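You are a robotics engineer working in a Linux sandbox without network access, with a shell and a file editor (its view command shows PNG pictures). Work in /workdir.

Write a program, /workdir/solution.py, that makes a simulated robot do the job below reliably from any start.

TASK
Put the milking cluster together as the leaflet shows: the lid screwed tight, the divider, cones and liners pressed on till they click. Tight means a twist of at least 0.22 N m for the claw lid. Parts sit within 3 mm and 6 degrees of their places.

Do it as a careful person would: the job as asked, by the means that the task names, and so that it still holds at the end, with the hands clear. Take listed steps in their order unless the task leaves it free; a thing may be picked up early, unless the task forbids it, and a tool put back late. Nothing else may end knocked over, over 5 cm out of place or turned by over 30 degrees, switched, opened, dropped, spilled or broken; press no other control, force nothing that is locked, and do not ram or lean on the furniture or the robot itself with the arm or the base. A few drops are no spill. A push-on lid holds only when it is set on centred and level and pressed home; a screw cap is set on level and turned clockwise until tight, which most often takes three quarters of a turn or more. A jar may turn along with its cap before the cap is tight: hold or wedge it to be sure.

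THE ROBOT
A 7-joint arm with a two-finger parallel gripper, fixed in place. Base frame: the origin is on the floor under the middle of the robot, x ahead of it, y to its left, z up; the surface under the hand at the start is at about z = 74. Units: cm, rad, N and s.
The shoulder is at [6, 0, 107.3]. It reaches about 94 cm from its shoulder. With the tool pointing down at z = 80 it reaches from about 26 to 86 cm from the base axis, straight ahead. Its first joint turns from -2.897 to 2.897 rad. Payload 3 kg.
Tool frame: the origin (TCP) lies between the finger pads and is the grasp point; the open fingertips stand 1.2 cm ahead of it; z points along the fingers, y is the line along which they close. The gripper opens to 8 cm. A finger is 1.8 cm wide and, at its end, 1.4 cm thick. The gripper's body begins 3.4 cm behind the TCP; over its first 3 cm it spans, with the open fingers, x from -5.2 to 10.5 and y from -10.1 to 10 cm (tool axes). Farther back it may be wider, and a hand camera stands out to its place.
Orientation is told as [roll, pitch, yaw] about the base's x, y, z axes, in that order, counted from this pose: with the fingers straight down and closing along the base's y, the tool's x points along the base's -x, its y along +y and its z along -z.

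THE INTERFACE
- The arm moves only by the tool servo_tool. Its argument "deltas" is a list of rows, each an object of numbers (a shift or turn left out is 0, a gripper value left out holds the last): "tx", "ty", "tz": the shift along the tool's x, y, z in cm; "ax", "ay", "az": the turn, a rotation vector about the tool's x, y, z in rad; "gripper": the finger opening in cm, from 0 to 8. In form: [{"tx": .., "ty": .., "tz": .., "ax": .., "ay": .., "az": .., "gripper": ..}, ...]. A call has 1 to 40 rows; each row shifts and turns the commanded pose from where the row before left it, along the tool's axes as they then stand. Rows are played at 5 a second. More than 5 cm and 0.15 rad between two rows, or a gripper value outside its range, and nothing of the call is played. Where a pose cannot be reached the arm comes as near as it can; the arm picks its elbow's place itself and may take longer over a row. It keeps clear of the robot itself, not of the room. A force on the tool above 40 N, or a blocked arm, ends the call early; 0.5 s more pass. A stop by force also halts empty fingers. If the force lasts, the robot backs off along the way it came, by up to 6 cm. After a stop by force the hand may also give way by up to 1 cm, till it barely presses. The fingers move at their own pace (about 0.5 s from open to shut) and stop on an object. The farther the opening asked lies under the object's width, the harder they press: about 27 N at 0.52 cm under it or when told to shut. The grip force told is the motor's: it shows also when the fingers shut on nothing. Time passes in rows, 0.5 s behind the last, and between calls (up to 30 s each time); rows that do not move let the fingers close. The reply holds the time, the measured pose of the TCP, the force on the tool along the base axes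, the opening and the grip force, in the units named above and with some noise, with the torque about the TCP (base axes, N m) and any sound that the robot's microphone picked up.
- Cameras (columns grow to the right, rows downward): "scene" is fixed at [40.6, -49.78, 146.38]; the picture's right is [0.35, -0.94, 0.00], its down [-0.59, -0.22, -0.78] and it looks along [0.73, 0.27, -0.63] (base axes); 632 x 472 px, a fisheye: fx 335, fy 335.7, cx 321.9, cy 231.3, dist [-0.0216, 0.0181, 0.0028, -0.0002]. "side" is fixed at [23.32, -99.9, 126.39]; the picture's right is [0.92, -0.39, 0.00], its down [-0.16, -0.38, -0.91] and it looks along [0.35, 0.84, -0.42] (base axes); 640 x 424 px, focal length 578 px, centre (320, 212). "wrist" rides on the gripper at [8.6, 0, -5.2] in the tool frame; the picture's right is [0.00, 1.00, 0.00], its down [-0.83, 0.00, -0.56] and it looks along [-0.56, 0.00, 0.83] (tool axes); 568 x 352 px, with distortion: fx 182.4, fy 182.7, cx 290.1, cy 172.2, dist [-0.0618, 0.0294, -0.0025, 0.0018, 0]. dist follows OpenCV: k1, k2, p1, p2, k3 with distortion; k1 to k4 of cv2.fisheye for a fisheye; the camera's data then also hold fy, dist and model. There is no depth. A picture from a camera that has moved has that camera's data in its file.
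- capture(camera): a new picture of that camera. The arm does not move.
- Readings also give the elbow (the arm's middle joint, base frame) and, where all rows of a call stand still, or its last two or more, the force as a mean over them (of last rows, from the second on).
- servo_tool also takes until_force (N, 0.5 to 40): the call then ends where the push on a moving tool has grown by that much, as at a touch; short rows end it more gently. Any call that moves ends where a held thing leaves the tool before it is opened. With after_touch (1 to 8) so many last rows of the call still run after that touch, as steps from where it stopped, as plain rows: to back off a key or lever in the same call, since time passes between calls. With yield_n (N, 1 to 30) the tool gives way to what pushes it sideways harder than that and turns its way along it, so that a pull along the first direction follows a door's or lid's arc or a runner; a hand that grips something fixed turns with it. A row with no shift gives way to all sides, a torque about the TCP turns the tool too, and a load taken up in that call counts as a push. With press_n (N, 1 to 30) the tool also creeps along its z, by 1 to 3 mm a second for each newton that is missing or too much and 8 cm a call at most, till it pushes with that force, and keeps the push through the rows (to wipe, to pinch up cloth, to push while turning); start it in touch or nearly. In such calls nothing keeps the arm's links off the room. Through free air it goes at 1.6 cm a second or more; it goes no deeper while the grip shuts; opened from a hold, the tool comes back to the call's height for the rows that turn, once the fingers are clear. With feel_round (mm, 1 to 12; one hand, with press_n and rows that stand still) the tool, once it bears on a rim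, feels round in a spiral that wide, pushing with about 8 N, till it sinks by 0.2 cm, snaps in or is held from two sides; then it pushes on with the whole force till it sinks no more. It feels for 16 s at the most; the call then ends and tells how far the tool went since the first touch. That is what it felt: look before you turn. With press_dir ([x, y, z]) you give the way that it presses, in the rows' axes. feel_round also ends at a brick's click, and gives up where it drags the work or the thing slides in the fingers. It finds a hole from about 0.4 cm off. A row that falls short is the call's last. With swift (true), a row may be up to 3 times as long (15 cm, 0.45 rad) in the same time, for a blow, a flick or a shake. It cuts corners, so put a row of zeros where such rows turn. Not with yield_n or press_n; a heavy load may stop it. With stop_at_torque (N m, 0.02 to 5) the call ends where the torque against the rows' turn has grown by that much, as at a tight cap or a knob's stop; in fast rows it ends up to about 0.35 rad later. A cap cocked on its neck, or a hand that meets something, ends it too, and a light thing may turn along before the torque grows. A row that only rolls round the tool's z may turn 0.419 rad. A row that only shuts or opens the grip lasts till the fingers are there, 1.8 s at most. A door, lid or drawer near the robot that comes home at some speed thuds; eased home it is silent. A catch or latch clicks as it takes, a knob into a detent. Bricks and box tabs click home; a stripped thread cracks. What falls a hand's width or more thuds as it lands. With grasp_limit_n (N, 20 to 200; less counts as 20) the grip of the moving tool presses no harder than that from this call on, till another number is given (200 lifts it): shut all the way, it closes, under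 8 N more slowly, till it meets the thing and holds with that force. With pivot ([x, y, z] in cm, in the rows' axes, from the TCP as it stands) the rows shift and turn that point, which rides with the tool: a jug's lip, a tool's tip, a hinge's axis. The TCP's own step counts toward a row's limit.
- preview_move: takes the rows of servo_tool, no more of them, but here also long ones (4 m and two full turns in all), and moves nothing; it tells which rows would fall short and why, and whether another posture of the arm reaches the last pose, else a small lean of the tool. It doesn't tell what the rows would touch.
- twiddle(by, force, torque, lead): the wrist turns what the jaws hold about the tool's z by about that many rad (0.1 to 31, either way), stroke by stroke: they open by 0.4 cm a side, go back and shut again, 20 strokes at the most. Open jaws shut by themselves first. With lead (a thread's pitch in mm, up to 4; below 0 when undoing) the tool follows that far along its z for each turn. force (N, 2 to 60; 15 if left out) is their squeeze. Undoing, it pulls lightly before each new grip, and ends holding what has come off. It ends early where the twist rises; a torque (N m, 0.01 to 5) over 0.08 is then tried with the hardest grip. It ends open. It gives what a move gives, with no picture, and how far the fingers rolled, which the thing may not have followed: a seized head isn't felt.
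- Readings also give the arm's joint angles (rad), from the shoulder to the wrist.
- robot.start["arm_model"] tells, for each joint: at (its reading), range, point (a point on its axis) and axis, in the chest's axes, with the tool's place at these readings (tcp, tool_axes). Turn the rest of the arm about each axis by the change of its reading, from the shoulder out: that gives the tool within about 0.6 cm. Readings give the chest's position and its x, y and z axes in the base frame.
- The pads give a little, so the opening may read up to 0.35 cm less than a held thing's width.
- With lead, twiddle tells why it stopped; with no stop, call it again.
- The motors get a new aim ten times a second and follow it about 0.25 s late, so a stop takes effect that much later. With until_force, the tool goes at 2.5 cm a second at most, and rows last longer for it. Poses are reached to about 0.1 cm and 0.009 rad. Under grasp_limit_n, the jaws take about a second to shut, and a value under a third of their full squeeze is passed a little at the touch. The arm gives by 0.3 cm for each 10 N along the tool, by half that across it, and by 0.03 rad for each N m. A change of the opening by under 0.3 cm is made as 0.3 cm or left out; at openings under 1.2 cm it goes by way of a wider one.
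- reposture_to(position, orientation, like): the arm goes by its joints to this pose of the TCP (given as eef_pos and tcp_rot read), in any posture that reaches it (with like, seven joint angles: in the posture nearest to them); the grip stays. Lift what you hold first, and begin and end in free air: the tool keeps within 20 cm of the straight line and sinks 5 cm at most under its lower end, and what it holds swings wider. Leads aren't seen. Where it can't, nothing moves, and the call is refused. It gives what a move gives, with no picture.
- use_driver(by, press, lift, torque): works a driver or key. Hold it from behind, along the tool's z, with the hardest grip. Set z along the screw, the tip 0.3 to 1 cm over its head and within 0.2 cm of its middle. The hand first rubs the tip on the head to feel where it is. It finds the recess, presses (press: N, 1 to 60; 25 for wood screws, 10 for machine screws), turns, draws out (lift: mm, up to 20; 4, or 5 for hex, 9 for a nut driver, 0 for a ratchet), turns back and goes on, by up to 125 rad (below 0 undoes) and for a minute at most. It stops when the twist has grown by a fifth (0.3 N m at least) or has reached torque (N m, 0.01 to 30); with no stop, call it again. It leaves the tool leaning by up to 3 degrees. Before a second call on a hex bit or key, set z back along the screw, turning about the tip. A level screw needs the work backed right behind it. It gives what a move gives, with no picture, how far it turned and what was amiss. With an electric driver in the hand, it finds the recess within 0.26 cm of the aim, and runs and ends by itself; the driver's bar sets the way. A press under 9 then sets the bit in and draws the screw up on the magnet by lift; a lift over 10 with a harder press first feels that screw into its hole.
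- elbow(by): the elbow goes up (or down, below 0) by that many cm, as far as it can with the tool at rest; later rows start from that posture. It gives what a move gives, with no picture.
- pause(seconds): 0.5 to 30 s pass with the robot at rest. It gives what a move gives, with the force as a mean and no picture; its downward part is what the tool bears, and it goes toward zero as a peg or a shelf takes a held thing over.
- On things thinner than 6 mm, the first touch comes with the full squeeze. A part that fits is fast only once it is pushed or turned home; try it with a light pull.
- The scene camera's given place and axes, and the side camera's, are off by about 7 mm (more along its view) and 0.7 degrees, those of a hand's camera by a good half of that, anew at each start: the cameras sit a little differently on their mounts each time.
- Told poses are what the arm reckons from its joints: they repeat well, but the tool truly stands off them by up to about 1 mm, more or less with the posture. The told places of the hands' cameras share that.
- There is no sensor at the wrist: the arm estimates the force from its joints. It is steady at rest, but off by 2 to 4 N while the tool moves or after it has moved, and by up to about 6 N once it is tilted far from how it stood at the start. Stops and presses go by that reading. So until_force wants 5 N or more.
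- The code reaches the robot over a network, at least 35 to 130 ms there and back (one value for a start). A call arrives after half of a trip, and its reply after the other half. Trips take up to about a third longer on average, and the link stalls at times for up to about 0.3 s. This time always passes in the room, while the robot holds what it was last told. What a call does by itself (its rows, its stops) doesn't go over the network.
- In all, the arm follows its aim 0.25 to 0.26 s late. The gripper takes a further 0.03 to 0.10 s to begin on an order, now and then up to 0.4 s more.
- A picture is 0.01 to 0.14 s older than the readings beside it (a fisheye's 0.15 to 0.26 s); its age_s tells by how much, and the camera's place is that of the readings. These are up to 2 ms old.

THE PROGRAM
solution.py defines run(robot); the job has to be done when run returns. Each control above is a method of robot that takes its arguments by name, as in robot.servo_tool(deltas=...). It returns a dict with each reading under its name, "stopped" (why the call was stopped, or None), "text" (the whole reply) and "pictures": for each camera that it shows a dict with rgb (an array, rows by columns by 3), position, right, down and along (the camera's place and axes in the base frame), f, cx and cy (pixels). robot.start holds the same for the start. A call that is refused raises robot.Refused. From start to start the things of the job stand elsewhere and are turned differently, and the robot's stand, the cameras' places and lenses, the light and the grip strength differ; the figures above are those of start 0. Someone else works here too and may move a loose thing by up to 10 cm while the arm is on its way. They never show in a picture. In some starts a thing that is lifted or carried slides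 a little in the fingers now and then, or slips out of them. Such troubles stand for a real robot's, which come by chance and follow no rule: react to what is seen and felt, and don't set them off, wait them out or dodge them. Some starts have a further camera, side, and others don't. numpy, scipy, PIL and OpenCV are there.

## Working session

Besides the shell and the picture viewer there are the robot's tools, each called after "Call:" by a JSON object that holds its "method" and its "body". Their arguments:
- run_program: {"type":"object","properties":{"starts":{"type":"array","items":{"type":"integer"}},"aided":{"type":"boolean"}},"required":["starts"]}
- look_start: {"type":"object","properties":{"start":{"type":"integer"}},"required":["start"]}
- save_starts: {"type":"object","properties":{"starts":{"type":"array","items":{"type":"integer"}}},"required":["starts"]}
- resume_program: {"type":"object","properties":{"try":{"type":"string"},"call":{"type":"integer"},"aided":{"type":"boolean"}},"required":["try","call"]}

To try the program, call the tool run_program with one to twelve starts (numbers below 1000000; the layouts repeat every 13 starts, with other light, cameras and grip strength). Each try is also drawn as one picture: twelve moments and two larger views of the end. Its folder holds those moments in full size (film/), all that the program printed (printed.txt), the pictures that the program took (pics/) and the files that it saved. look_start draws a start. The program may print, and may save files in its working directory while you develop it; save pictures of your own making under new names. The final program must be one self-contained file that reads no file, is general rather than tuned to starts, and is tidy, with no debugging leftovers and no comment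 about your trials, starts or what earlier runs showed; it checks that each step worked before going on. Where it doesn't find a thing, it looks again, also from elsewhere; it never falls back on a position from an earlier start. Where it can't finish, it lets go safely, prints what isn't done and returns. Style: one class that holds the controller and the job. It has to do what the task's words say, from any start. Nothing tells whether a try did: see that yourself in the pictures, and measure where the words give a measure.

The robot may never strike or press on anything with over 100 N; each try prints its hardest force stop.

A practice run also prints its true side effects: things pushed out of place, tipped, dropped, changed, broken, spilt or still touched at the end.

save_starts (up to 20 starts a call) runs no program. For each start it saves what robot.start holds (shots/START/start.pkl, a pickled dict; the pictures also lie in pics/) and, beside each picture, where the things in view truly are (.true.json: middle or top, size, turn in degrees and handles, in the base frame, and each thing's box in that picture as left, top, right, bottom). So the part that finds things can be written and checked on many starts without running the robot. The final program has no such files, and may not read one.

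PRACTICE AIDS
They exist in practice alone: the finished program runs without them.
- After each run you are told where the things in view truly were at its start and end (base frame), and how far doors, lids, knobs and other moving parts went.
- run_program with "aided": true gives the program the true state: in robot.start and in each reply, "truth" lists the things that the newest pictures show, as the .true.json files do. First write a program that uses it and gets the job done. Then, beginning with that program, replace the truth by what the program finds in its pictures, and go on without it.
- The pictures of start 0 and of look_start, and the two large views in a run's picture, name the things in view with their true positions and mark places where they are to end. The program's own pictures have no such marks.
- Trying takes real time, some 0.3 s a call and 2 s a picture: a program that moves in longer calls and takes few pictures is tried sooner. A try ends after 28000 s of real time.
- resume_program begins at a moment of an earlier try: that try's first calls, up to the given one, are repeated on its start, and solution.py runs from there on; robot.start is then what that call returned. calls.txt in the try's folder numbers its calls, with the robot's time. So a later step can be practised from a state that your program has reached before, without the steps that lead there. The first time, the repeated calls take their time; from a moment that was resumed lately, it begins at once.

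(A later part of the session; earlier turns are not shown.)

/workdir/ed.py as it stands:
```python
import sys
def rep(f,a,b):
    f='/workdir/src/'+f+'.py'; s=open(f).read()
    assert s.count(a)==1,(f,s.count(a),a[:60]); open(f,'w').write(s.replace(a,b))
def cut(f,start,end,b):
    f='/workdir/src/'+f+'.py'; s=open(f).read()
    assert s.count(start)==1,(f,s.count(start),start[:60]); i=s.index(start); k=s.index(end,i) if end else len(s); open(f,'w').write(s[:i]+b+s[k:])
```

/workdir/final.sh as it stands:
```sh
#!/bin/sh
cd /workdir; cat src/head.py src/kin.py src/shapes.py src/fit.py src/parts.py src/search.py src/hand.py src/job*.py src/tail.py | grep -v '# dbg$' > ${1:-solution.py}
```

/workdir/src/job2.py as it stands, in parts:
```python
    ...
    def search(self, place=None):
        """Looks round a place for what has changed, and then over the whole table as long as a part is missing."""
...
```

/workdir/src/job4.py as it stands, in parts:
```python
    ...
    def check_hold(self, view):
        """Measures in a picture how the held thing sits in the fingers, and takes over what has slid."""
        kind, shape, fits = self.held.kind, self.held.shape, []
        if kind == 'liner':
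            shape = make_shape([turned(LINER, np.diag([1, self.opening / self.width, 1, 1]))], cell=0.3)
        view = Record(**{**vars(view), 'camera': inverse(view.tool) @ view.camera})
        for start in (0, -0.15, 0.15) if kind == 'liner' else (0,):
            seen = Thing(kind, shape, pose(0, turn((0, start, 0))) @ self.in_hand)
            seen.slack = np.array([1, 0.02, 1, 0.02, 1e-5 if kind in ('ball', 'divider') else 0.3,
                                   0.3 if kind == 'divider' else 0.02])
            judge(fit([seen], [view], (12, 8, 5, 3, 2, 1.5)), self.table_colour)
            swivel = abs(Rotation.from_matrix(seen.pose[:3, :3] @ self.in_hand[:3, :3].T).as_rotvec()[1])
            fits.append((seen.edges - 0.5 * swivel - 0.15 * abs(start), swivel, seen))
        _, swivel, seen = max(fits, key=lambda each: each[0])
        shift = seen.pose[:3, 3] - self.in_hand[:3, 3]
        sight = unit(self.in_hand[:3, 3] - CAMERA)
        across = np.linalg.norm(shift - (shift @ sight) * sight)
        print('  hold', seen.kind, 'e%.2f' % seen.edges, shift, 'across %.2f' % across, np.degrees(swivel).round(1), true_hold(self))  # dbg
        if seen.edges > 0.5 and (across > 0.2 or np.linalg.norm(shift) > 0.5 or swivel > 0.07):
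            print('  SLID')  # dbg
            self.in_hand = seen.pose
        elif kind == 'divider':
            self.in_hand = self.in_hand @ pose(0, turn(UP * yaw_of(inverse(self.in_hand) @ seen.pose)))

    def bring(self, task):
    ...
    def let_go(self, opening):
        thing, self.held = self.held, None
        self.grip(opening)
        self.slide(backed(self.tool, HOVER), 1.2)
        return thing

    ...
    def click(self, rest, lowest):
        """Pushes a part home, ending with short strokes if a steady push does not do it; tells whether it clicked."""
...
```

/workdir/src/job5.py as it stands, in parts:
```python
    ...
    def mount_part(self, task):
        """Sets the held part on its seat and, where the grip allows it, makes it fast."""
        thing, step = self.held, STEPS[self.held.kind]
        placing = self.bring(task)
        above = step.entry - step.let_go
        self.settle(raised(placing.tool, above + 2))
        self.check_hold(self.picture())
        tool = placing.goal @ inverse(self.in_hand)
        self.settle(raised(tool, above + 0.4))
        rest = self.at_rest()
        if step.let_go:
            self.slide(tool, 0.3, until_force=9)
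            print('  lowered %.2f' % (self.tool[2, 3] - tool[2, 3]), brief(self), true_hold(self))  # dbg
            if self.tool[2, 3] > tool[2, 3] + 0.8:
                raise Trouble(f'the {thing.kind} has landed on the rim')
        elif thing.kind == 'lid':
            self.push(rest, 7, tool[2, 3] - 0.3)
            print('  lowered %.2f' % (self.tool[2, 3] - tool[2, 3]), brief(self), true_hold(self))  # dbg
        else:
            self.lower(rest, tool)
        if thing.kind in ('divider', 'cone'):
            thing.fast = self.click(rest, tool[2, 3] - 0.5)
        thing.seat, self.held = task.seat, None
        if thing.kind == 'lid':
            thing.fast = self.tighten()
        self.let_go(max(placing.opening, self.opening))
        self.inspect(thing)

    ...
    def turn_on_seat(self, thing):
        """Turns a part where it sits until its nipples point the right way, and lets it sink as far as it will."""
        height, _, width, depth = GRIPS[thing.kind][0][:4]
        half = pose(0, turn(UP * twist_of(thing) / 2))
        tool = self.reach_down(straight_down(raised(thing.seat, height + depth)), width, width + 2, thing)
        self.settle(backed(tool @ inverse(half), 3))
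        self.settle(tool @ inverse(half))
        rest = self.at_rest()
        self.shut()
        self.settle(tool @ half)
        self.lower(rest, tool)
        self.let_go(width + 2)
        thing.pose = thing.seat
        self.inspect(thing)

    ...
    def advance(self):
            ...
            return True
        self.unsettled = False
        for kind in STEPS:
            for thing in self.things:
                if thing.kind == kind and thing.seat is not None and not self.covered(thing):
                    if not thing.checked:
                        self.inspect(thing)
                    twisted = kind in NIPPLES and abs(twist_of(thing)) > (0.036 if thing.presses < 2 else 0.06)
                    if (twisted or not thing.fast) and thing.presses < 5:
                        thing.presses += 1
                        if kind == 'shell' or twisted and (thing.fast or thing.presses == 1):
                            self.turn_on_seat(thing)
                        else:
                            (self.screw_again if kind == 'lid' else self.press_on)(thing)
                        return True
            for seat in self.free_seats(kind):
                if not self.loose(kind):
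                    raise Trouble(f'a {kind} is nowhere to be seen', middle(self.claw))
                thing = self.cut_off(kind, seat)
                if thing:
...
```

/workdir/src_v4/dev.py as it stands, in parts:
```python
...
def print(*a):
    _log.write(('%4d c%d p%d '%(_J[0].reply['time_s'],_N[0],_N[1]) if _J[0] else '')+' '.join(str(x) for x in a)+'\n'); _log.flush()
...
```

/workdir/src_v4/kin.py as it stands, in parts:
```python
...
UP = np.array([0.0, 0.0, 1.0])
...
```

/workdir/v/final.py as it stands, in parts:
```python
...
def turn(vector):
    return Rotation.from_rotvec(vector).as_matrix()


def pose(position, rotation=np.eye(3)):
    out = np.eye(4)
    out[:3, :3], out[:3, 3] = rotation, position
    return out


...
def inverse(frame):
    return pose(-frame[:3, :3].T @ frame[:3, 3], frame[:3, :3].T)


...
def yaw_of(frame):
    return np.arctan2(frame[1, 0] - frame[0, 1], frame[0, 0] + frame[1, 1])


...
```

Call:
{"method": "run_program", "body": {"starts": [105,102,106], "aided": true}}

```text
start 105: the program ran to its end; ended at 1852 s after 1402 calls; force stops 1, the hardest at 40 N; side effects: none; picture: runs/039_start105/film.png
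truly, at the start (base frame, cm): valve ball middle [59.7, 5.9, 75.0], turned -165.0 degrees; claw seal middle [78.0, 30.0, 75.8], turned -90.0 degrees; teat cup shell middle [78.3, -3.0, 79.9], turned 69.0 degrees; teat cup shell middle [46.6, -18.8, 79.9], turned -139.0 degrees; teat cup shell middle [67.5, -27.8, 79.9], turned -62.0 degrees; teat cup shell middle [57.6, -41.8, 79.9], turned 157.0 degrees; claw lid middle [92.0, 21.4, 76.0], turned -101.0 degrees; air divider middle [67.7, -14.0, 75.6], turned -45.0 degrees; amber sight cone middle [47.8, 22.2, 76.1], turned -16.0 degrees; teat cup liner middle [53.4, -3.9, 76.1], turned 93.0 degrees; amber sight cone middle [64.9, 20.9, 76.1], turned 88.0 degrees; teat cup liner middle [54.4, -17.3, 76.3], turned 75.0 degrees; amber sight cone middle [67.8, 12.5, 76.1], turned 119.0 degrees; teat cup liner middle [78.3, -14.3, 76.1], turned 114.0 degrees; amber sight cone middle [57.1, 22.7, 76.1], turned -120.0 degrees; teat cup liner middle [71.7, -55.4, 76.1], turned -165.0 degrees
truly, at the end (base frame, cm): valve ball middle [67.1, -7.9, 77.2], turned -161.0 degrees; claw seal middle [67.0, -8.0, 78.7], turned -166.0 degrees; teat cup shell middle [60.1, -1.6, 86.4], turned -88.0 degrees; teat cup shell middle [72.9, -14.4, 86.4], turned -90.0 degrees; teat cup shell middle [72.8, -1.6, 86.4], turned -91.0 degrees; teat cup shell middle [60.0, -14.4, 86.4], turned -87.0 degrees; claw lid middle [67.0, -8.0, 80.9], turned 101.0 degrees; air divider middle [67.0, -8.0, 83.0], turned 1.0 degrees; amber sight cone middle [60.6, -14.4, 80.2], turned -21.0 degrees; teat cup liner middle [73.4, -14.4, 90.2], turned -126.0 degrees; amber sight cone middle [73.4, -14.4, 80.2], turned 69.0 degrees; teat cup liner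 middle [73.4, -1.6, 90.2], turned -162.0 degrees; amber sight cone middle [73.4, -1.6, 80.2], turned 93.0 degrees; teat cup liner middle [60.6, -1.6, 90.2], turned -134.0 degrees; amber sight cone middle [60.6, -1.6, 80.2], turned -162.0 degrees; teat cup liner middle [60.6, -14.4, 90.2], turned -51.0 degrees

start 102: the program ran to its end; ended at 1946 s after 1465 calls; force stops 0; side effects: none; picture: runs/039_start102/film.png
truly, at the start (base frame, cm): valve ball middle [84.0, 38.1, 75.0], turned -167.0 degrees; claw seal middle [73.7, 30.0, 75.8], turned -90.0 degrees; teat cup shell middle [56.8, -14.2, 79.9], turned 116.0 degrees; teat cup shell middle [57.6, -37.0, 79.9], turned -53.0 degrees; teat cup shell middle [71.5, -62.9, 79.9], turned 177.0 degrees; teat cup shell middle [63.1, -49.9, 79.9], turned -170.0 degrees; claw lid middle [66.7, 12.2, 76.5], turned 51.0 degrees; air divider middle [57.8, 35.0, 75.1], turned -79.0 degrees; amber sight cone middle [81.4, 1.9, 76.1], turned -152.0 degrees; teat cup liner middle [75.2, -7.1, 76.6], turned 37.0 degrees; amber sight cone middle [70.6, 39.3, 76.1], turned -124.0 degrees; teat cup liner middle [53.0, -48.5, 76.1], turned 98.0 degrees; amber sight cone middle [58.9, 14.2, 76.1], turned -178.0 degrees; teat cup liner middle [76.1, -16.7, 76.3], turned -18.0 degrees; amber sight cone middle [56.9, -3.1, 76.1], turned 75.0 degrees; teat cup liner middle [70.3, -34.1, 76.3], turned 103.0 degrees
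truly, at the end (base frame, cm): valve ball middle [66.9, -8.1, 77.2], turned -48.0 degrees; claw seal middle [67.0, -8.0, 78.7], turned -105.0 degrees; teat cup shell middle [72.8, -1.6, 86.4], turned -89.0 degrees; teat cup shell middle [72.8, -14.5, 86.4], turned -88.0 degrees; teat cup shell middle [60.1, -14.4, 86.4], turned -89.0 degrees; teat cup shell middle [59.9, -1.6, 86.4], turned -88.0 degrees; claw lid middle [67.0, -8.0, 80.9], turned -164.0 degrees; air divider middle [67.0, -8.0, 83.0], turned -86.0 degrees; amber sight cone middle [73.4, -14.4, 80.2], turned -148.0 degrees; teat cup liner middle [60.5, -1.6, 90.2], turned -31.0 degrees; amber sight cone middle [60.6, -14.4, 80.2], turned 157.0 degrees; teat cup liner middle [60.6, -14.4, 90.2], turned -165.0 degrees; amber sight cone middle [60.6, -1.6, 80.2], turned -178.0 degrees; teat cup liner middle [73.4, -1.6, 90.2], turned -163.0 degrees; amber sight cone middle [73.4, -1.6, 80.2], turned 60.0 degrees; teat cup liner middle [73.4, -14.4, 90.2], turned 150.0 degrees

start 106: the program ran to its end; ended at 1666 s after 1184 calls; force stops 0; side effects: none; picture: runs/039_start106/film.png
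truly, at the start (base frame, cm): valve ball middle [73.8, 47.9, 75.0], turned -179.0 degrees; claw seal middle [78.0, 40.0, 75.8], turned -90.0 degrees; teat cup shell middle [78.4, 2.0, 79.9], turned 64.0 degrees; teat cup shell middle [61.5, -17.3, 79.9], turned 5.0 degrees; teat cup shell middle [44.3, -5.1, 79.9], turned -72.0 degrees; teat cup shell middle [63.4, -33.5, 79.9], turned -160.0 degrees; claw lid middle [77.4, 12.0, 76.3], turned -132.0 degrees; air divider middle [66.5, 7.4, 75.6], turned -24.0 degrees; amber sight cone middle [48.5, 17.3, 76.1], turned -80.0 degrees; teat cup liner middle [69.0, -19.3, 76.1], turned -84.0 degrees; amber sight cone middle [51.2, 29.1, 76.1], turned -102.0 degrees; teat cup liner middle [55.3, 0.9, 76.1], turned 62.0 degrees; amber sight cone middle [52.4, 7.6, 76.1], turned -57.0 degrees; teat cup liner middle [51.2, -32.3, 76.1], turned 147.0 degrees; amber sight cone middle [57.5, 33.9, 76.1], turned 177.0 degrees; teat cup liner middle [82.0, -35.1, 76.3], turned 138.0 degrees
truly, at the end (base frame, cm): valve ball middle [66.9, 1.9, 77.2], turned 153.0 degrees; claw seal middle [67.0, 2.0, 78.7], turned -107.0 degrees; teat cup shell middle [60.0, 8.4, 86.4], turned -88.0 degrees; teat cup shell middle [72.8, 8.3, 86.4], turned -88.0 degrees; teat cup shell middle [72.8, -4.4, 86.4], turned -87.0 degrees; teat cup shell middle [60.1, -4.3, 86.4], turned -89.0 degrees; claw lid middle [67.0, 2.0, 80.9], turned 63.0 degrees; air divider middle [67.0, 2.0, 83.0], turned 1.0 degrees; amber sight cone middle [73.4, -4.4, 80.2], turned -60.0 degrees; teat cup liner middle [60.6, 8.4, 90.2], turned -109.0 degrees; amber sight cone middle [60.6, 8.4, 80.2], turned -137.0 degrees; teat cup liner middle [73.3, 8.4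, 90.2], turned -137.0 degrees; amber sight cone middle [73.4, 8.4, 80.2], turned -23.0 degrees; teat cup liner middle [73.4, -4.4, 90.2], turned 156.0 degrees; amber sight cone middle [60.6, -4.4, 80.2], turned 151.0 degrees; teat cup liner middle [60.6, -4.3, 90.2], turned -128.0 degrees
```

```bash
cd /workdir; for r in runs/039*; do echo == $r; grep -h "TROUBLE\|HEARD\|STOP\|FLIPPED\|Not done\|assembled\|surveyed\|SLID" $r/log.txt | cut -c1-190 | head -20; done; grep -h -A1 "shut" runs/039_start102/log.txt | grep -v '^--' | cut -c1-130 | head -24; grep -h "shut" runs/039*/log.txt | awk -F'[][]' '{split($2,a," "); n=sqrt(a[1]^2+a[2]^2+a[3]^2); if(n>6) print}' | cut -c1-140
```

```text
== runs/039_start102
  86 c69 p18 surveyed claw [66.95 -8.03 76.8 ] t0 y0 e0.67 c0.67 m0.75 [-0.17 -0.17 -0.14 -0.   -0.   -0.  ] [ 53.6  102.03 -60.58  36.08]
 141 c96 p21   SLID
1747 c1319 p150   SLID
1904 c1436 p160   SLID
1946 c1465 p162 The cluster is assembled.
== runs/039_start105
  89 c70 p18 surveyed claw [66.95 -8.05 76.8 ] t0 y-0 e0.66 c0.66 m0.50 [ 0.1  -0.6   0.85  0.   -0.01  0.01] [ 47.61 102.18 -54.58  29.84]
 454 c335 p49   STOP servo_tool  at 40 N  [66.97, -8.03, 80.94] ['install', 'carry_out', 'mount_part', 'push']
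 764 c560 p72 TROUBLE the cone is not where it was [47.84 22.24 76.15] p [47.82, 22.19, 81.47] F [0.6, -0.3, 0.4] g 4.7/0.1   
1153 c863 p109 TROUBLE the shell has moved [ 55.66 -30.72  79.9 ] p [56.0, -29.62, 92.25] F [2.2, -0.5, -0.5] g 6.3/0.1   
1515 c1150 p145   SLID
1599 c1214 p150   SLID
1852 c1402 p167 The cluster is assembled.
== runs/039_start106
  89 c69 p18 surveyed claw [66.98  2.05 76.8 ] t0 y-0 e0.67 c0.67 m0.77 [-0.05 -0.2  -0.27 -0.   -0.   -0.  ] [ 44.75 102.48 -43.81  43.93]
1342 c969 p108   SLID
1429 c1029 p113   SLID
1577 c1127 p121   SLID
1666 c1184 p126 The cluster is assembled.
 131 c87 p20     shut [-0.04 -1.49 -0.56] p [74.99, -10.29, 78.0] F [0.4, -1.1, -1.5] g 3.89/19.3  
 132 c88 p20   gripped p [74.99, -10.29, 78.0] F [0.4, -0.9, -1.1] g 3.47/39.8  
 183 c125 p25     shut [-0.06 -0.12  0.04] p [73.43, -17.86, 79.94] F [-1.5, -0.8, -1.7] g 2.18/17.1  
 185 c126 p25   gripped p [73.42, -17.86, 79.91] F [-1.4, -0.8, -1.7] g 1.72/36.3  
 235 c162 p30     shut [-0.03  0.02 -0.07] p [83.38, 38.03, 75.59] F [0.1, -0.4, -0.8] g 1.86/20.6  
 236 c163 p30   gripped p [83.38, 38.03, 75.59] F [0.0, -0.4, -0.8] g 1.82/42.1  
 295 c208 p34     shut [-0.02  0.03  0.02] p [70.81, 29.98, 76.53] F [-1.1, 0.1, -0.6] g 0.43/17.7  
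 295 c209 p34   gripped p [70.81, 29.98, 76.53] F [-1.1, 0.2, -0.7] g 0.39/42.2  
 401 c290 p43     shut [ 1.04  0.74 -1.86] p [56.2, -14.43, 84.29] F [1.2, 1.6, -1.1] g 4.23/17.0  
 402 c291 p43   gripped p [56.2, -14.43, 84.29] F [1.0, 1.6, -1.1] g 4.23/42.2  
 442 c324 p48     shut [-0.03  0.07  0.1 ] p [66.64, 12.29, 76.39] F [-0.2, 1.9, 1.5] g 5.85/21.1  
 443 c325 p48   gripped p [66.64, 12.29, 76.39] F [-0.2, 1.8, 1.5] g 5.82/40.2  
 560 c384 p54     shut [-0.04 -0.02  0.13] p [57.74, 34.75, 76.45] F [-1.8, -0.9, -1.6] g 2.51/19.8  
 560 c385 p54   gripped p [57.74, 34.75, 76.45] F [-1.9, -0.8, -1.6] g 2.46/40.6  
 628 c437 p58     shut [ 0.13 -0.3  -0.52] p [66.93, -8.08, 84.31] F [1.0, 1.5, -2.7] g 2.51/20.2  
 630 c439 p58     push [ 0.23 -4.56  0.1 ] p [66.98, -8.03, 84.32] F [1.1, -2.6, -1.5] g 2.46/40.9  
 663 c465 p61     shut [ 1.35 -1.52  0.79] p [66.95, -8.03, 84.33] F [3.6, -5.3, 1.4] g 2.51/20.4  
 665 c467 p61     push [1.29 0.82 1.17] p [66.96, -8.03, 84.32] F [2.1, -1.2, 1.1] g 2.44/39.5  
 697 c492 p64     shut [-1.07  0.28  0.08] p [66.97, -8.06, 84.3] F [-0.7, 0.5, 2.3] g 2.51/20.6  
 699 c494 p64     push [ 2.69 -2.8   0.26] p [66.95, -8.06, 84.3] F [3.8, -2.8, 0.7] g 2.46/40.6  
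 730 c519 p67     shut [ 0.6  -4.13  0.58] p [66.96, -8.05, 84.32] F [0.3, -3.7, 0.6] g 2.51/20.0  
 735 c524 p67     push [ 0.97 -2.92  3.08] p [66.98, -8.02, 84.35] F [0.7, -0.5, 3.0] g 2.46/40.4  
 764 c546 p70     shut [ 0.04 -0.07  0.01] p [66.98, -8.02, 84.34] F [0.9, 0.1, 0.5] g 2.51/20.7  
 768 c550 p70     push [-0.94 -1.92  1.06] p [66.95, -8.05, 84.33] F [0.0, -1.7, 1.5] g 2.46/40.5  
```

```bash
cd /workdir; grep -v "push" runs/039_start102/log.txt | awk '$1>540 && $1<810' | cut -c1-200
```

```text
 548 c374 p54   track divider [57.72 34.79 75.1 ] t0 y103 e0.61 c0.65 m1.38 n198 shift 0.07 turn 0.9 | true-est [0.08 0.21 0.  ] tilt 0 yaw -79
 560 c384 p54     shut [-0.04 -0.02  0.13] p [57.74, 34.75, 76.45] F [-1.8, -0.9, -1.6] g 2.51/19.8  
 560 c385 p54   gripped p [57.74, 34.75, 76.45] F [-1.9, -0.8, -1.6] g 2.46/40.6  
 563 c386 p54   lifted [0. 0. 8.] p [57.7, 34.69, 84.44] F [1.4, 1.5, -2.9] g 2.46/40.8  
 575 c395 p55   hold divider e0.19 [-0.3   0.01  0.21] across 0.04 0.0 | true-est [-0.04  0.08  0.03] tilt 0 yaw -93
 590 c407 p55   lowered 0.12 p [67.08, -8.13, 84.48] F [0.5, 0.0, 7.6] g 2.46/40.6   | true-est [-0.06  0.08 -0.02] tilt 1 yaw -86
 612 c425 p58   inspect divider [66.93 -8.   82.88] t1 y95 e0.68 c0.72 m1.38 n98 [-0.02  0.02 -0.12] | true-est [0.07 0.   0.12] tilt 0 yaw -86
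 628 c437 p58     shut [ 0.13 -0.3  -0.52] p [66.93, -8.08, 84.31] F [1.0, 1.5, -2.7] g 2.51/20.2  
 632 c441 p58   lowered 0.02 p [66.98, -8.03, 84.32] F [-0.5, -1.4, 7.8] g 2.46/40.3   
 649 c455 p61   inspect divider [66.96 -7.96 83.02] t7 y-176 e0.58 c0.82 m1.38 n78 [0.   0.06 0.02] | true-est [ 0.04 -0.04 -0.02] tilt 0 yaw -86
 663 c465 p61     shut [ 1.35 -1.52  0.79] p [66.95, -8.03, 84.33] F [3.6, -5.3, 1.4] g 2.51/20.4  
 667 c469 p61   lowered 0.02 p [66.96, -8.03, 84.32] F [-2.1, -0.6, 11.2] g 2.44/39.5   
 684 c483 p64   inspect divider [66.95 -7.97 82.87] t1 y-175 e0.72 c0.80 m1.38 n97 [-0.    0.06 -0.13] | true-est [ 0.05 -0.03  0.13] tilt 0 yaw -86
 697 c492 p64     shut [-1.07  0.28  0.08] p [66.97, -8.06, 84.3] F [-0.7, 0.5, 2.3] g 2.51/20.6  
 700 c495 p64   lowered 0.00 p [66.96, -8.07, 84.3] F [-1.6, -2.2, 7.6] g 2.46/41.0   
 716 c509 p67   inspect divider [66.94 -7.97 82.88] t1 y-175 e0.70 c0.76 m1.38 n99 [-0.01  0.06 -0.12] | true-est [ 0.06 -0.03  0.12] tilt 0 yaw -86
 730 c519 p67     shut [ 0.6  -4.13  0.58] p [66.96, -8.05, 84.32] F [0.3, -3.7, 0.6] g 2.51/20.0  
 737 c526 p67   lowered 0.05 p [66.98, -8.03, 84.35] F [-3.3, -0.1, 13.0] g 2.46/40.2   
 753 c540 p70   inspect divider [66.95 -7.98 82.87] t2 y-175 e0.74 c0.80 m1.38 n97 [-0.    0.05 -0.13] | true-est [ 0.05 -0.02  0.13] tilt 0 yaw -86
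 764 c546 p70     shut [ 0.04 -0.07  0.01] p [66.98, -8.02, 84.34] F [0.9, 0.1, 0.5] g 2.51/20.7  
 770 c552 p70   lowered 0.03 p [66.95, -8.05, 84.33] F [-3.9, 0.7, 11.6] g 2.46/40.2   
 787 c566 p73   inspect divider [66.94 -7.99 82.92] t2 y-176 e0.76 c0.83 m1.38 n76 [-0.02  0.04 -0.08] | true-est [ 0.06 -0.01  0.08] tilt 0 yaw -86
 787 c566 p73 plan cone [56.85 -3.07 76.15] t0 y0 e0.84 c0.68 m1.05 seat cost 0.1 w2.7 d0.4 lean0 tilt0 []
 791 c570 p74   track cone [56.82 -3.05 76.15] t0 y0 e0.85 c0.98 m1.05 shift 0.04 turn 0.0 | true-est [ 0.08 -0.05 -0.05] tilt 0 yaw 75
 797 c576 p75   track cone [56.86 -3.02 76.15] t0 y0 e0.82 c0.91 m1.05 shift 0.05 turn 0.0 | true-est [ 0.04 -0.08 -0.05] tilt 0 yaw 75
 803 c579 p75     shut [0.   0.03 0.02] p [56.86, -3.04, 77.93] F [-0.7, 0.5, -1.7] g 2.6/17.2  
 804 c580 p75   gripped p [56.86, -3.04, 77.93] F [-0.7, 0.6, -1.6] g 2.58/40.4  
 806 c581 p75   lifted [0. 0. 8.] p [56.79, -3.03, 85.89] F [0.2, -1.1, -1.1] g 2.58/40.8  
```

```bash
cd /workdir; grep -h "inspect divider" runs/03*/log.txt | sed 's/.*inspect divider//' | awk '{print}' | python -c "
import sys,re
for l in sys.stdin:
    m=re.search(r' y(-?\d+) e([\d.]+).* n(-?\d+) .*yaw (-?\d+)',l)
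    if m:
        y,e,n,t=m.groups(); w=lambda a:(a+45)%90-45
        print('est %d true %d n%s;'%(w(int(y)),w(int(t)),n),end=' ')
"; sed -n 169,177p src/search.py
```

```text
est 6 true 10 n65; est 6 true 9 n81; est 6 true 9 n73; est 6 true 9 n84; est 6 true 9 n81; est -2 true -1 n97; est -1 true -1 n97; est 0 true 0 n112; est 1 true 1 n92; est 0 true 0 n111; est 0 true 0 n113; est 0 true 1 n77; est 2 true 2 n109; est -1 true -2 n100; est -1 true 0 n99; est 0 true 0 n100; est 0 true 0 n115; est 3 true 4 n100; est 3 true 4 n100; est 3 true 4 n98; est 6 true 3 n68; est -2 true -1 n57; est 2 true 2 n98; est 3 true 3 n98; est 0 true 0 n103; est 0 true 0 n96; est -1 true 0 n101; est 3 true 3 n84; est 2 true 3 n76; est 3 true 3 n103; est 3 true 3 n110; est 4 true 3 n114; est 1 true 3 n78; est -2 true 0 n67; est 0 true 1 n71; est 2 true 2 n106; est 2 true 2 n111; est 2 true 2 n107; est 3 true 3 n100; est 3 true 3 n103; est 3 true 3 n106; est 4 true 4 n86; est 4 true 4 n83; est 4 true 4 n92; est 4 true 4 n100; est 4 true 4 n99; est 5 true 4 n80; est 2 true 1 n58; est 3 true 1 n89; est 2 true 1 n106; est 5 true 4 n98; est 4 true 4 n78; est 5 true 4 n97; est 5 true 4 n99; est 5 true 4 n97; est 4 true 4 n76; est 0 true 1 n96; est 3 true 1 n95; est 1 true 1 n102; def turn_to_nipples(thing, views, others):
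    """Turns a thing about its axis to where its nipples show best; gives how clearly they show there."""
    start, marks = thing.pose, []
    poses = [start @ pose(0, turn(UP * angle)) for angle in np.arange(0, NIPPLES[thing.kind], 0.07)]
    for thing.pose in poses:
        lines = [find_edges(outline(thing, view, others, thing.shape.piece > 0), 2) for view in views]
        marks.append(sum((line.clear * np.exp(-(line.shift / 1.3) ** 2) - 0.25)[line.rim].sum() for line in lines))
    thing.pose = poses[np.argmax(marks)]
    return max(marks)
```

```bash
cd /workdir; python - <<'EOF'
import glob,re
w=lambda a:(a+45)%90-45
for f in sorted(glob.glob('runs/03*/log.txt')):
    out=[]
    for l in open(f):
        if 'track divider' in l and 'true' in l:
            m=re.search(r' t(\d+) y(-?\d+) e([\d.]+).*yaw (-?\d+)',l)
            if m and m[1]=='0': out.append('trk%+d'%w(int(m[4])-int(m[2])))
        elif 'hold divider' in l and 'yaw' in l:
            m=re.search(r' e([\d.]+).*yaw (-?\d+)',l); out.append('hold%+d(e%s)'%(w(int(m[2])),m[1])); on=True
        elif 'lowered' in l and out and out[-1].startswith('hold') and 'yaw' in l:
            out.append('low%+d'%w(int(re.search(r'yaw (-?\d+)',l)[1])))
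        elif 'inspect divider' in l and 'yaw' in l:
            m=re.search(r' y(-?\d+) e([\d.]+).* n(-?\d+) .*yaw (-?\d+)',l); out.append('[%d/%d]'%(w(int(m[1])),w(int(m[4]))))
    print(f[5:-8],' '.join(out[-9:]))
EOF
```

```text
030_start39 
030_start40 
030_start42 trk+0 trk+1 trk+1 trk+0 trk+1 trk-35
030_start44 trk+0 trk+0 hold+1(e0.51) low+9 [6/10] [6/9] [6/9] [6/9] [6/9]
030_start47 trk+0 trk+0 trk-35 trk-33 trk+0 trk-3
030_start49 trk+0 trk-1 hold-1(e0.51) low-1 [-2/-1]
031_start52 trk+0 trk-1 hold-1(e0.60) low+0 [-1/-1]
031_start53 trk+3 trk+1 hold+2(e0.24) low+0 [0/0]
031_start54 trk-1 trk+1 hold+0(e0.45) low+1 [1/1]
031_start57 trk+0 trk+1 hold+2(e0.60) low+0 [0/0]
031_start60 trk-2 trk-1 hold-1(e0.50) low+1 [0/0]
031_start62 trk-1 trk-1 hold-1(e0.49) low+1 [0/1]
031_start64 trk-1 trk-1 hold-1(e0.60) low+2 [2/2]
032_start52 trk+0 trk-1 hold+0(e0.72) low-2 [-1/-2]
032_start55 trk-1 trk+1 hold+0(e0.51) low+0 [-1/0]
032_start56 trk+1 trk+0 hold+1(e0.54) low+0 [0/0]
032_start57 trk-1 trk-1 hold-1(e0.59) low+0 [0/0]
032_start58 trk+0 trk+0 trk+0 trk-1 hold-1(e0.36) low+4 [3/4] [3/4] [3/4]
032_start59 hold+3(e0.70) low+1 [6/3] [-2/-1]
032_start61 trk+0 trk-4 hold-32(e0.50) trk+1 trk+0 hold+1(e0.58) low+2 [2/2]
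032_start63 trk+1 trk+0 hold+0(e0.76) low+0 [3/3] [0/0]
033_start52 trk-1 trk+0 hold+0(e0.51) low+0 [0/0]
033_start58 trk-2 trk-1 trk+0 trk+0 hold-1(e0.66) low+1 [-1/0]
033_start61 trk+1 trk+1 hold-28(e0.84) trk+1 trk+0 hold+0(e0.50) low+2 [3/3] [2/3]
033_start66 trk+2 trk+1 hold+1(e0.58) low+2 [3/3] [3/3] [4/3] [1/3]
033_start67 trk-1 trk+0 hold+0(e0.67) low+0 [-2/0] [0/1]
033_start68 trk+1 trk+2 hold+1(e0.30) low+2 [2/2] [2/2] [2/2]
033_start69 trk+1 trk+1 hold+0(e0.55) low+3 [3/3] [3/3] [3/3]
035_start102 trk+0 hold+0(e0.42) low+4 [4/4] [4/4] [4/4] [4/4] [4/4] [5/4]
035_start105 trk+1 trk+0 trk-5 trk-1 trk+7 trk+3 hold+3(e0.68) low+0 [2/1]
035_start106 trk+0 trk+0 hold-1(e0.45) low+1 [3/1] [2/1]
039_start102 trk-2 hold-3(e0.19) low+4 [5/4] [4/4] [5/4] [5/4] [5/4] [4/4]
039_start105 trk+1 trk+1 hold+1(e0.50) low+1 [0/1]
039_start106 trk-1 trk+1 hold-1(e0.42) low+1 [3/1] [1/1]
```

```bash
cd /workdir; cat > e4.py <<'EOF'
from ed import *
rep('job4','''        elif kind == 'divider':
            self.in_hand = self.in_hand @ pose(0, turn(UP * yaw_of(inverse(self.in_hand) @ seen.pose)))
''','')
rep('job4','''            seen.slack = np.array([1, 0.02, 1, 0.02, 1e-5 if kind in ('ball', 'divider') else 0.3,
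                                   0.3 if kind == 'divider' else 0.02])
''','''            seen.slack = np.array([1, 0.02, 1, 0.02, 0.3, 0.02])
            seen.slack[3:] *= 1e-4 if kind in ('ball', 'divider') else 1
''')
rep('job5','''        if thing.kind in ('divider', 'cone'):
            thing.fast = self.click(rest, tool[2, 3] - 0.5)
        thing.seat, self.held = task.seat, None
''','''        if thing.kind == 'cone':
            thing.fast = self.click(rest, tool[2, 3] - 0.5)
        elif thing.kind == 'divider':  # it no longer turns once it has clicked, so it is looked at before the press
            thing.fast = self.clicked
        thing.seat, self.held = task.seat, None
''')
rep('job5','''        self.let_go(width + 2)
        thing.pose = thing.seat
''','''        self.let_go(width + 2)
        thing.pose, thing.fast = thing.seat, self.clicked
''')
rep('job5','''                    if (twisted or not thing.fast) and thing.presses < 5:
                        thing.presses += 1
                        if kind == 'shell' or twisted and (thing.fast or thing.presses == 1):
''','''                    twisted &= kind == 'shell' or not thing.fast and thing.presses < 3
                    if (twisted or not thing.fast) and thing.presses < 6:
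                        thing.presses += 1
                        if kind == 'shell' or twisted:
''')
EOF
python e4.py; grep -n "def check_hold" -A24 src/job4.py | cut -c1-140; grep -h -B3 -A12 "hold divider" runs/032_start63/log.txt | cut -c1-150 | tail -16; grep -h "pressed" runs/03*/log.txt | grep -c False
```

```text
64:    def check_hold(self, view):
65-        """Measures in a picture how the held thing sits in the fingers, and takes over what has slid."""
66-        kind, shape, fits = self.held.kind, self.held.shape, []
67-        if kind == 'liner':
68-            shape = make_shape([turned(LINER, np.diag([1, self.opening / self.width, 1, 1]))], cell=0.3)
69-        view = Record(**{**vars(view), 'camera': inverse(view.tool) @ view.camera})
70-        for start in (0, -0.15, 0.15) if kind == 'liner' else (0,):
71-            seen = Thing(kind, shape, pose(0, turn((0, start, 0))) @ self.in_hand)
72-            seen.slack = np.array([1, 0.02, 1, 0.02, 0.3, 0.02])
73-            seen.slack[3:] *= 1e-4 if kind in ('ball', 'divider') else 1
74-            judge(fit([seen], [view], (12, 8, 5, 3, 2, 1.5)), self.table_colour)
75-            swivel = abs(Rotation.from_matrix(seen.pose[:3, :3] @ self.in_hand[:3, :3].T).as_rotvec()[1])
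76-            fits.append((seen.edges - 0.5 * swivel - 0.15 * abs(start), swivel, seen))
77-        _, swivel, seen = max(fits, key=lambda each: each[0])
78-        shift = seen.pose[:3, 3] - self.in_hand[:3, 3]
79-        sight = unit(self.in_hand[:3, 3] - CAMERA)
80-        across = np.linalg.norm(shift - (shift @ sight) * sight)
81-        print('  hold', seen.kind, 'e%.2f' % seen.edges, shift, 'across %.2f' % across, np.degrees(swivel).round(1), true_hold(self))  # 
82-        if seen.edges > 0.5 and (across > 0.2 or np.linalg.norm(shift) > 0.5 or swivel > 0.07):
83-            print('  SLID')  # dbg
84-            self.in_hand = seen.pose
85-
86-    def bring(self, task):
87-        """Carries what is held to above a goal of the task."""
88-        placing = self.placings(self.held, [inverse(self.in_hand)], self.width, task)[0]
 573 c376 p54   track divider [57.8  34.86 75.1 ] t0 y11 e0.45 c0.52 m1.24 n186 shift 0.06 turn 1.2 | true-est [-0.    0.14  0.  ] tilt 0 yaw -79
 583 c385 p54   gripped p [57.78, 34.83, 76.35] F [1.7, 0.0, 1.4] g 2.46/31.5  
 585 c386 p54   lifted [0. 0. 8.] p [57.76, 34.82, 84.32] F [0.7, -0.1, 0.4] g 2.46/31.9  
 598 c395 p55   hold divider e0.76 [-0.63 -0.    0.27] across 0.22 [ 0.2 -5.7  0.3] | true-est [-0.05  0.14  0.02] tilt 1 yaw -90
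 598 c395 p55   SLID
 604 c400 p55     push [0. 0. 0.] p [67.12, -8.33, 85.97] F [0.5, -0.5, 1.2] g 2.46/32.0  
 605 c401 p55     push [-0.27  0.47  0.63] p [67.11, -8.32, 85.73] F [0.2, 0.0, 1.9] g 2.46/32.5  
 606 c402 p55     push [0.03 0.47 1.03] p [67.12, -8.32, 85.48] F [0.5, 0.0, 2.3] g 2.46/32.4  
 607 c403 p55     push [-1.17  0.47  3.83] p [67.11, -8.32, 85.32] F [-0.7, 0.0, 5.1] g 2.46/31.8  
 608 c404 p55     push [-2.67  0.47  7.23] p [67.11, -8.32, 85.32] F [-2.2, 0.0, 8.5] g 2.46/31.8  
 608 c404 p55   lowered 0.76 p [67.11, -8.32, 85.32] F [-2.2, 0.0, 8.5] g 2.46/31.8   | true-est [ 0.12 -0.33  0.33] tilt 5 yaw -90
 615 c405 p55   felt [-0.09, 0.3, -0.95] p [67.04, -8.02, 84.36] F [-0.1, -1.0, 3.2] g 2.46/32.2 stopped in row 3: it sank and bears again, or is held
 615 c405 p55     push [-0.2   0.    7.53] p [67.04, -8.02, 84.36] F [-0.1, -1.0, 3.2] g 2.46/32.2 stopped in row 3: it sank and bears again, or is he
 616 c406 p55     push [-2.07 -0.53  6.63] p [67.06, -8.01, 84.35] F [-1.6, -1.0, 7.9] g 2.46/32.1  
 617 c407 p55     push [-4.07 -0.43 10.83] p [67.07, -8.02, 84.34] F [-3.6, -0.9, 12.1] g 2.46/32.1  
 618 c408 p55     push [-5.67 -0.33 14.73] p [67.07, -8.02, 84.34] F [-5.2, -0.8, 16.0] g 2.46/32.4  
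10
```

```bash
cd /workdir; ./build.sh src/dev.py; ./final.sh v/final.py; python lint.py v/final.py | grep -v shadow; awk 'length>120' v/final.py; cat > sm.sh <<'EOF'
#!/bin/sh
# summary of dev runs
for r in runs/$1*; do echo == $r; grep -h "TROUBLE\|HEARD\|STOP\|FLIPPED\|Not done\|assembled\|Giving" $r/log.txt | cut -c1-${2:-130} | head -${3:-12}; done
python - "$1" <<'P'
import glob,re,sys
w=lambda a:(a+45)%90-45
for f in sorted(glob.glob('runs/%s*/log.txt'%sys.argv[1])):
    out=[]
    for l in open(f):
        if 'inspect divider' in l and 'yaw' in l:
            m=re.search(r' y(-?\d+) e([\d.]+).* n(-?\d+) .*yaw (-?\d+)',l); out.append('[%d/%d]'%(w(int(m[1])),w(int(m[4]))))
        elif 'pressed' in l and out and 'cone' not in ' '.join(out): out.append(' '.join(l.split()[3:6]))
        elif 'plan cone' in l and out and 'cone' not in out: out.append('cone')
    print(f[5:-8],' '.join(out[-12:]))
P
EOF
chmod +x sm.sh
```

```text
unread fields {None}
```

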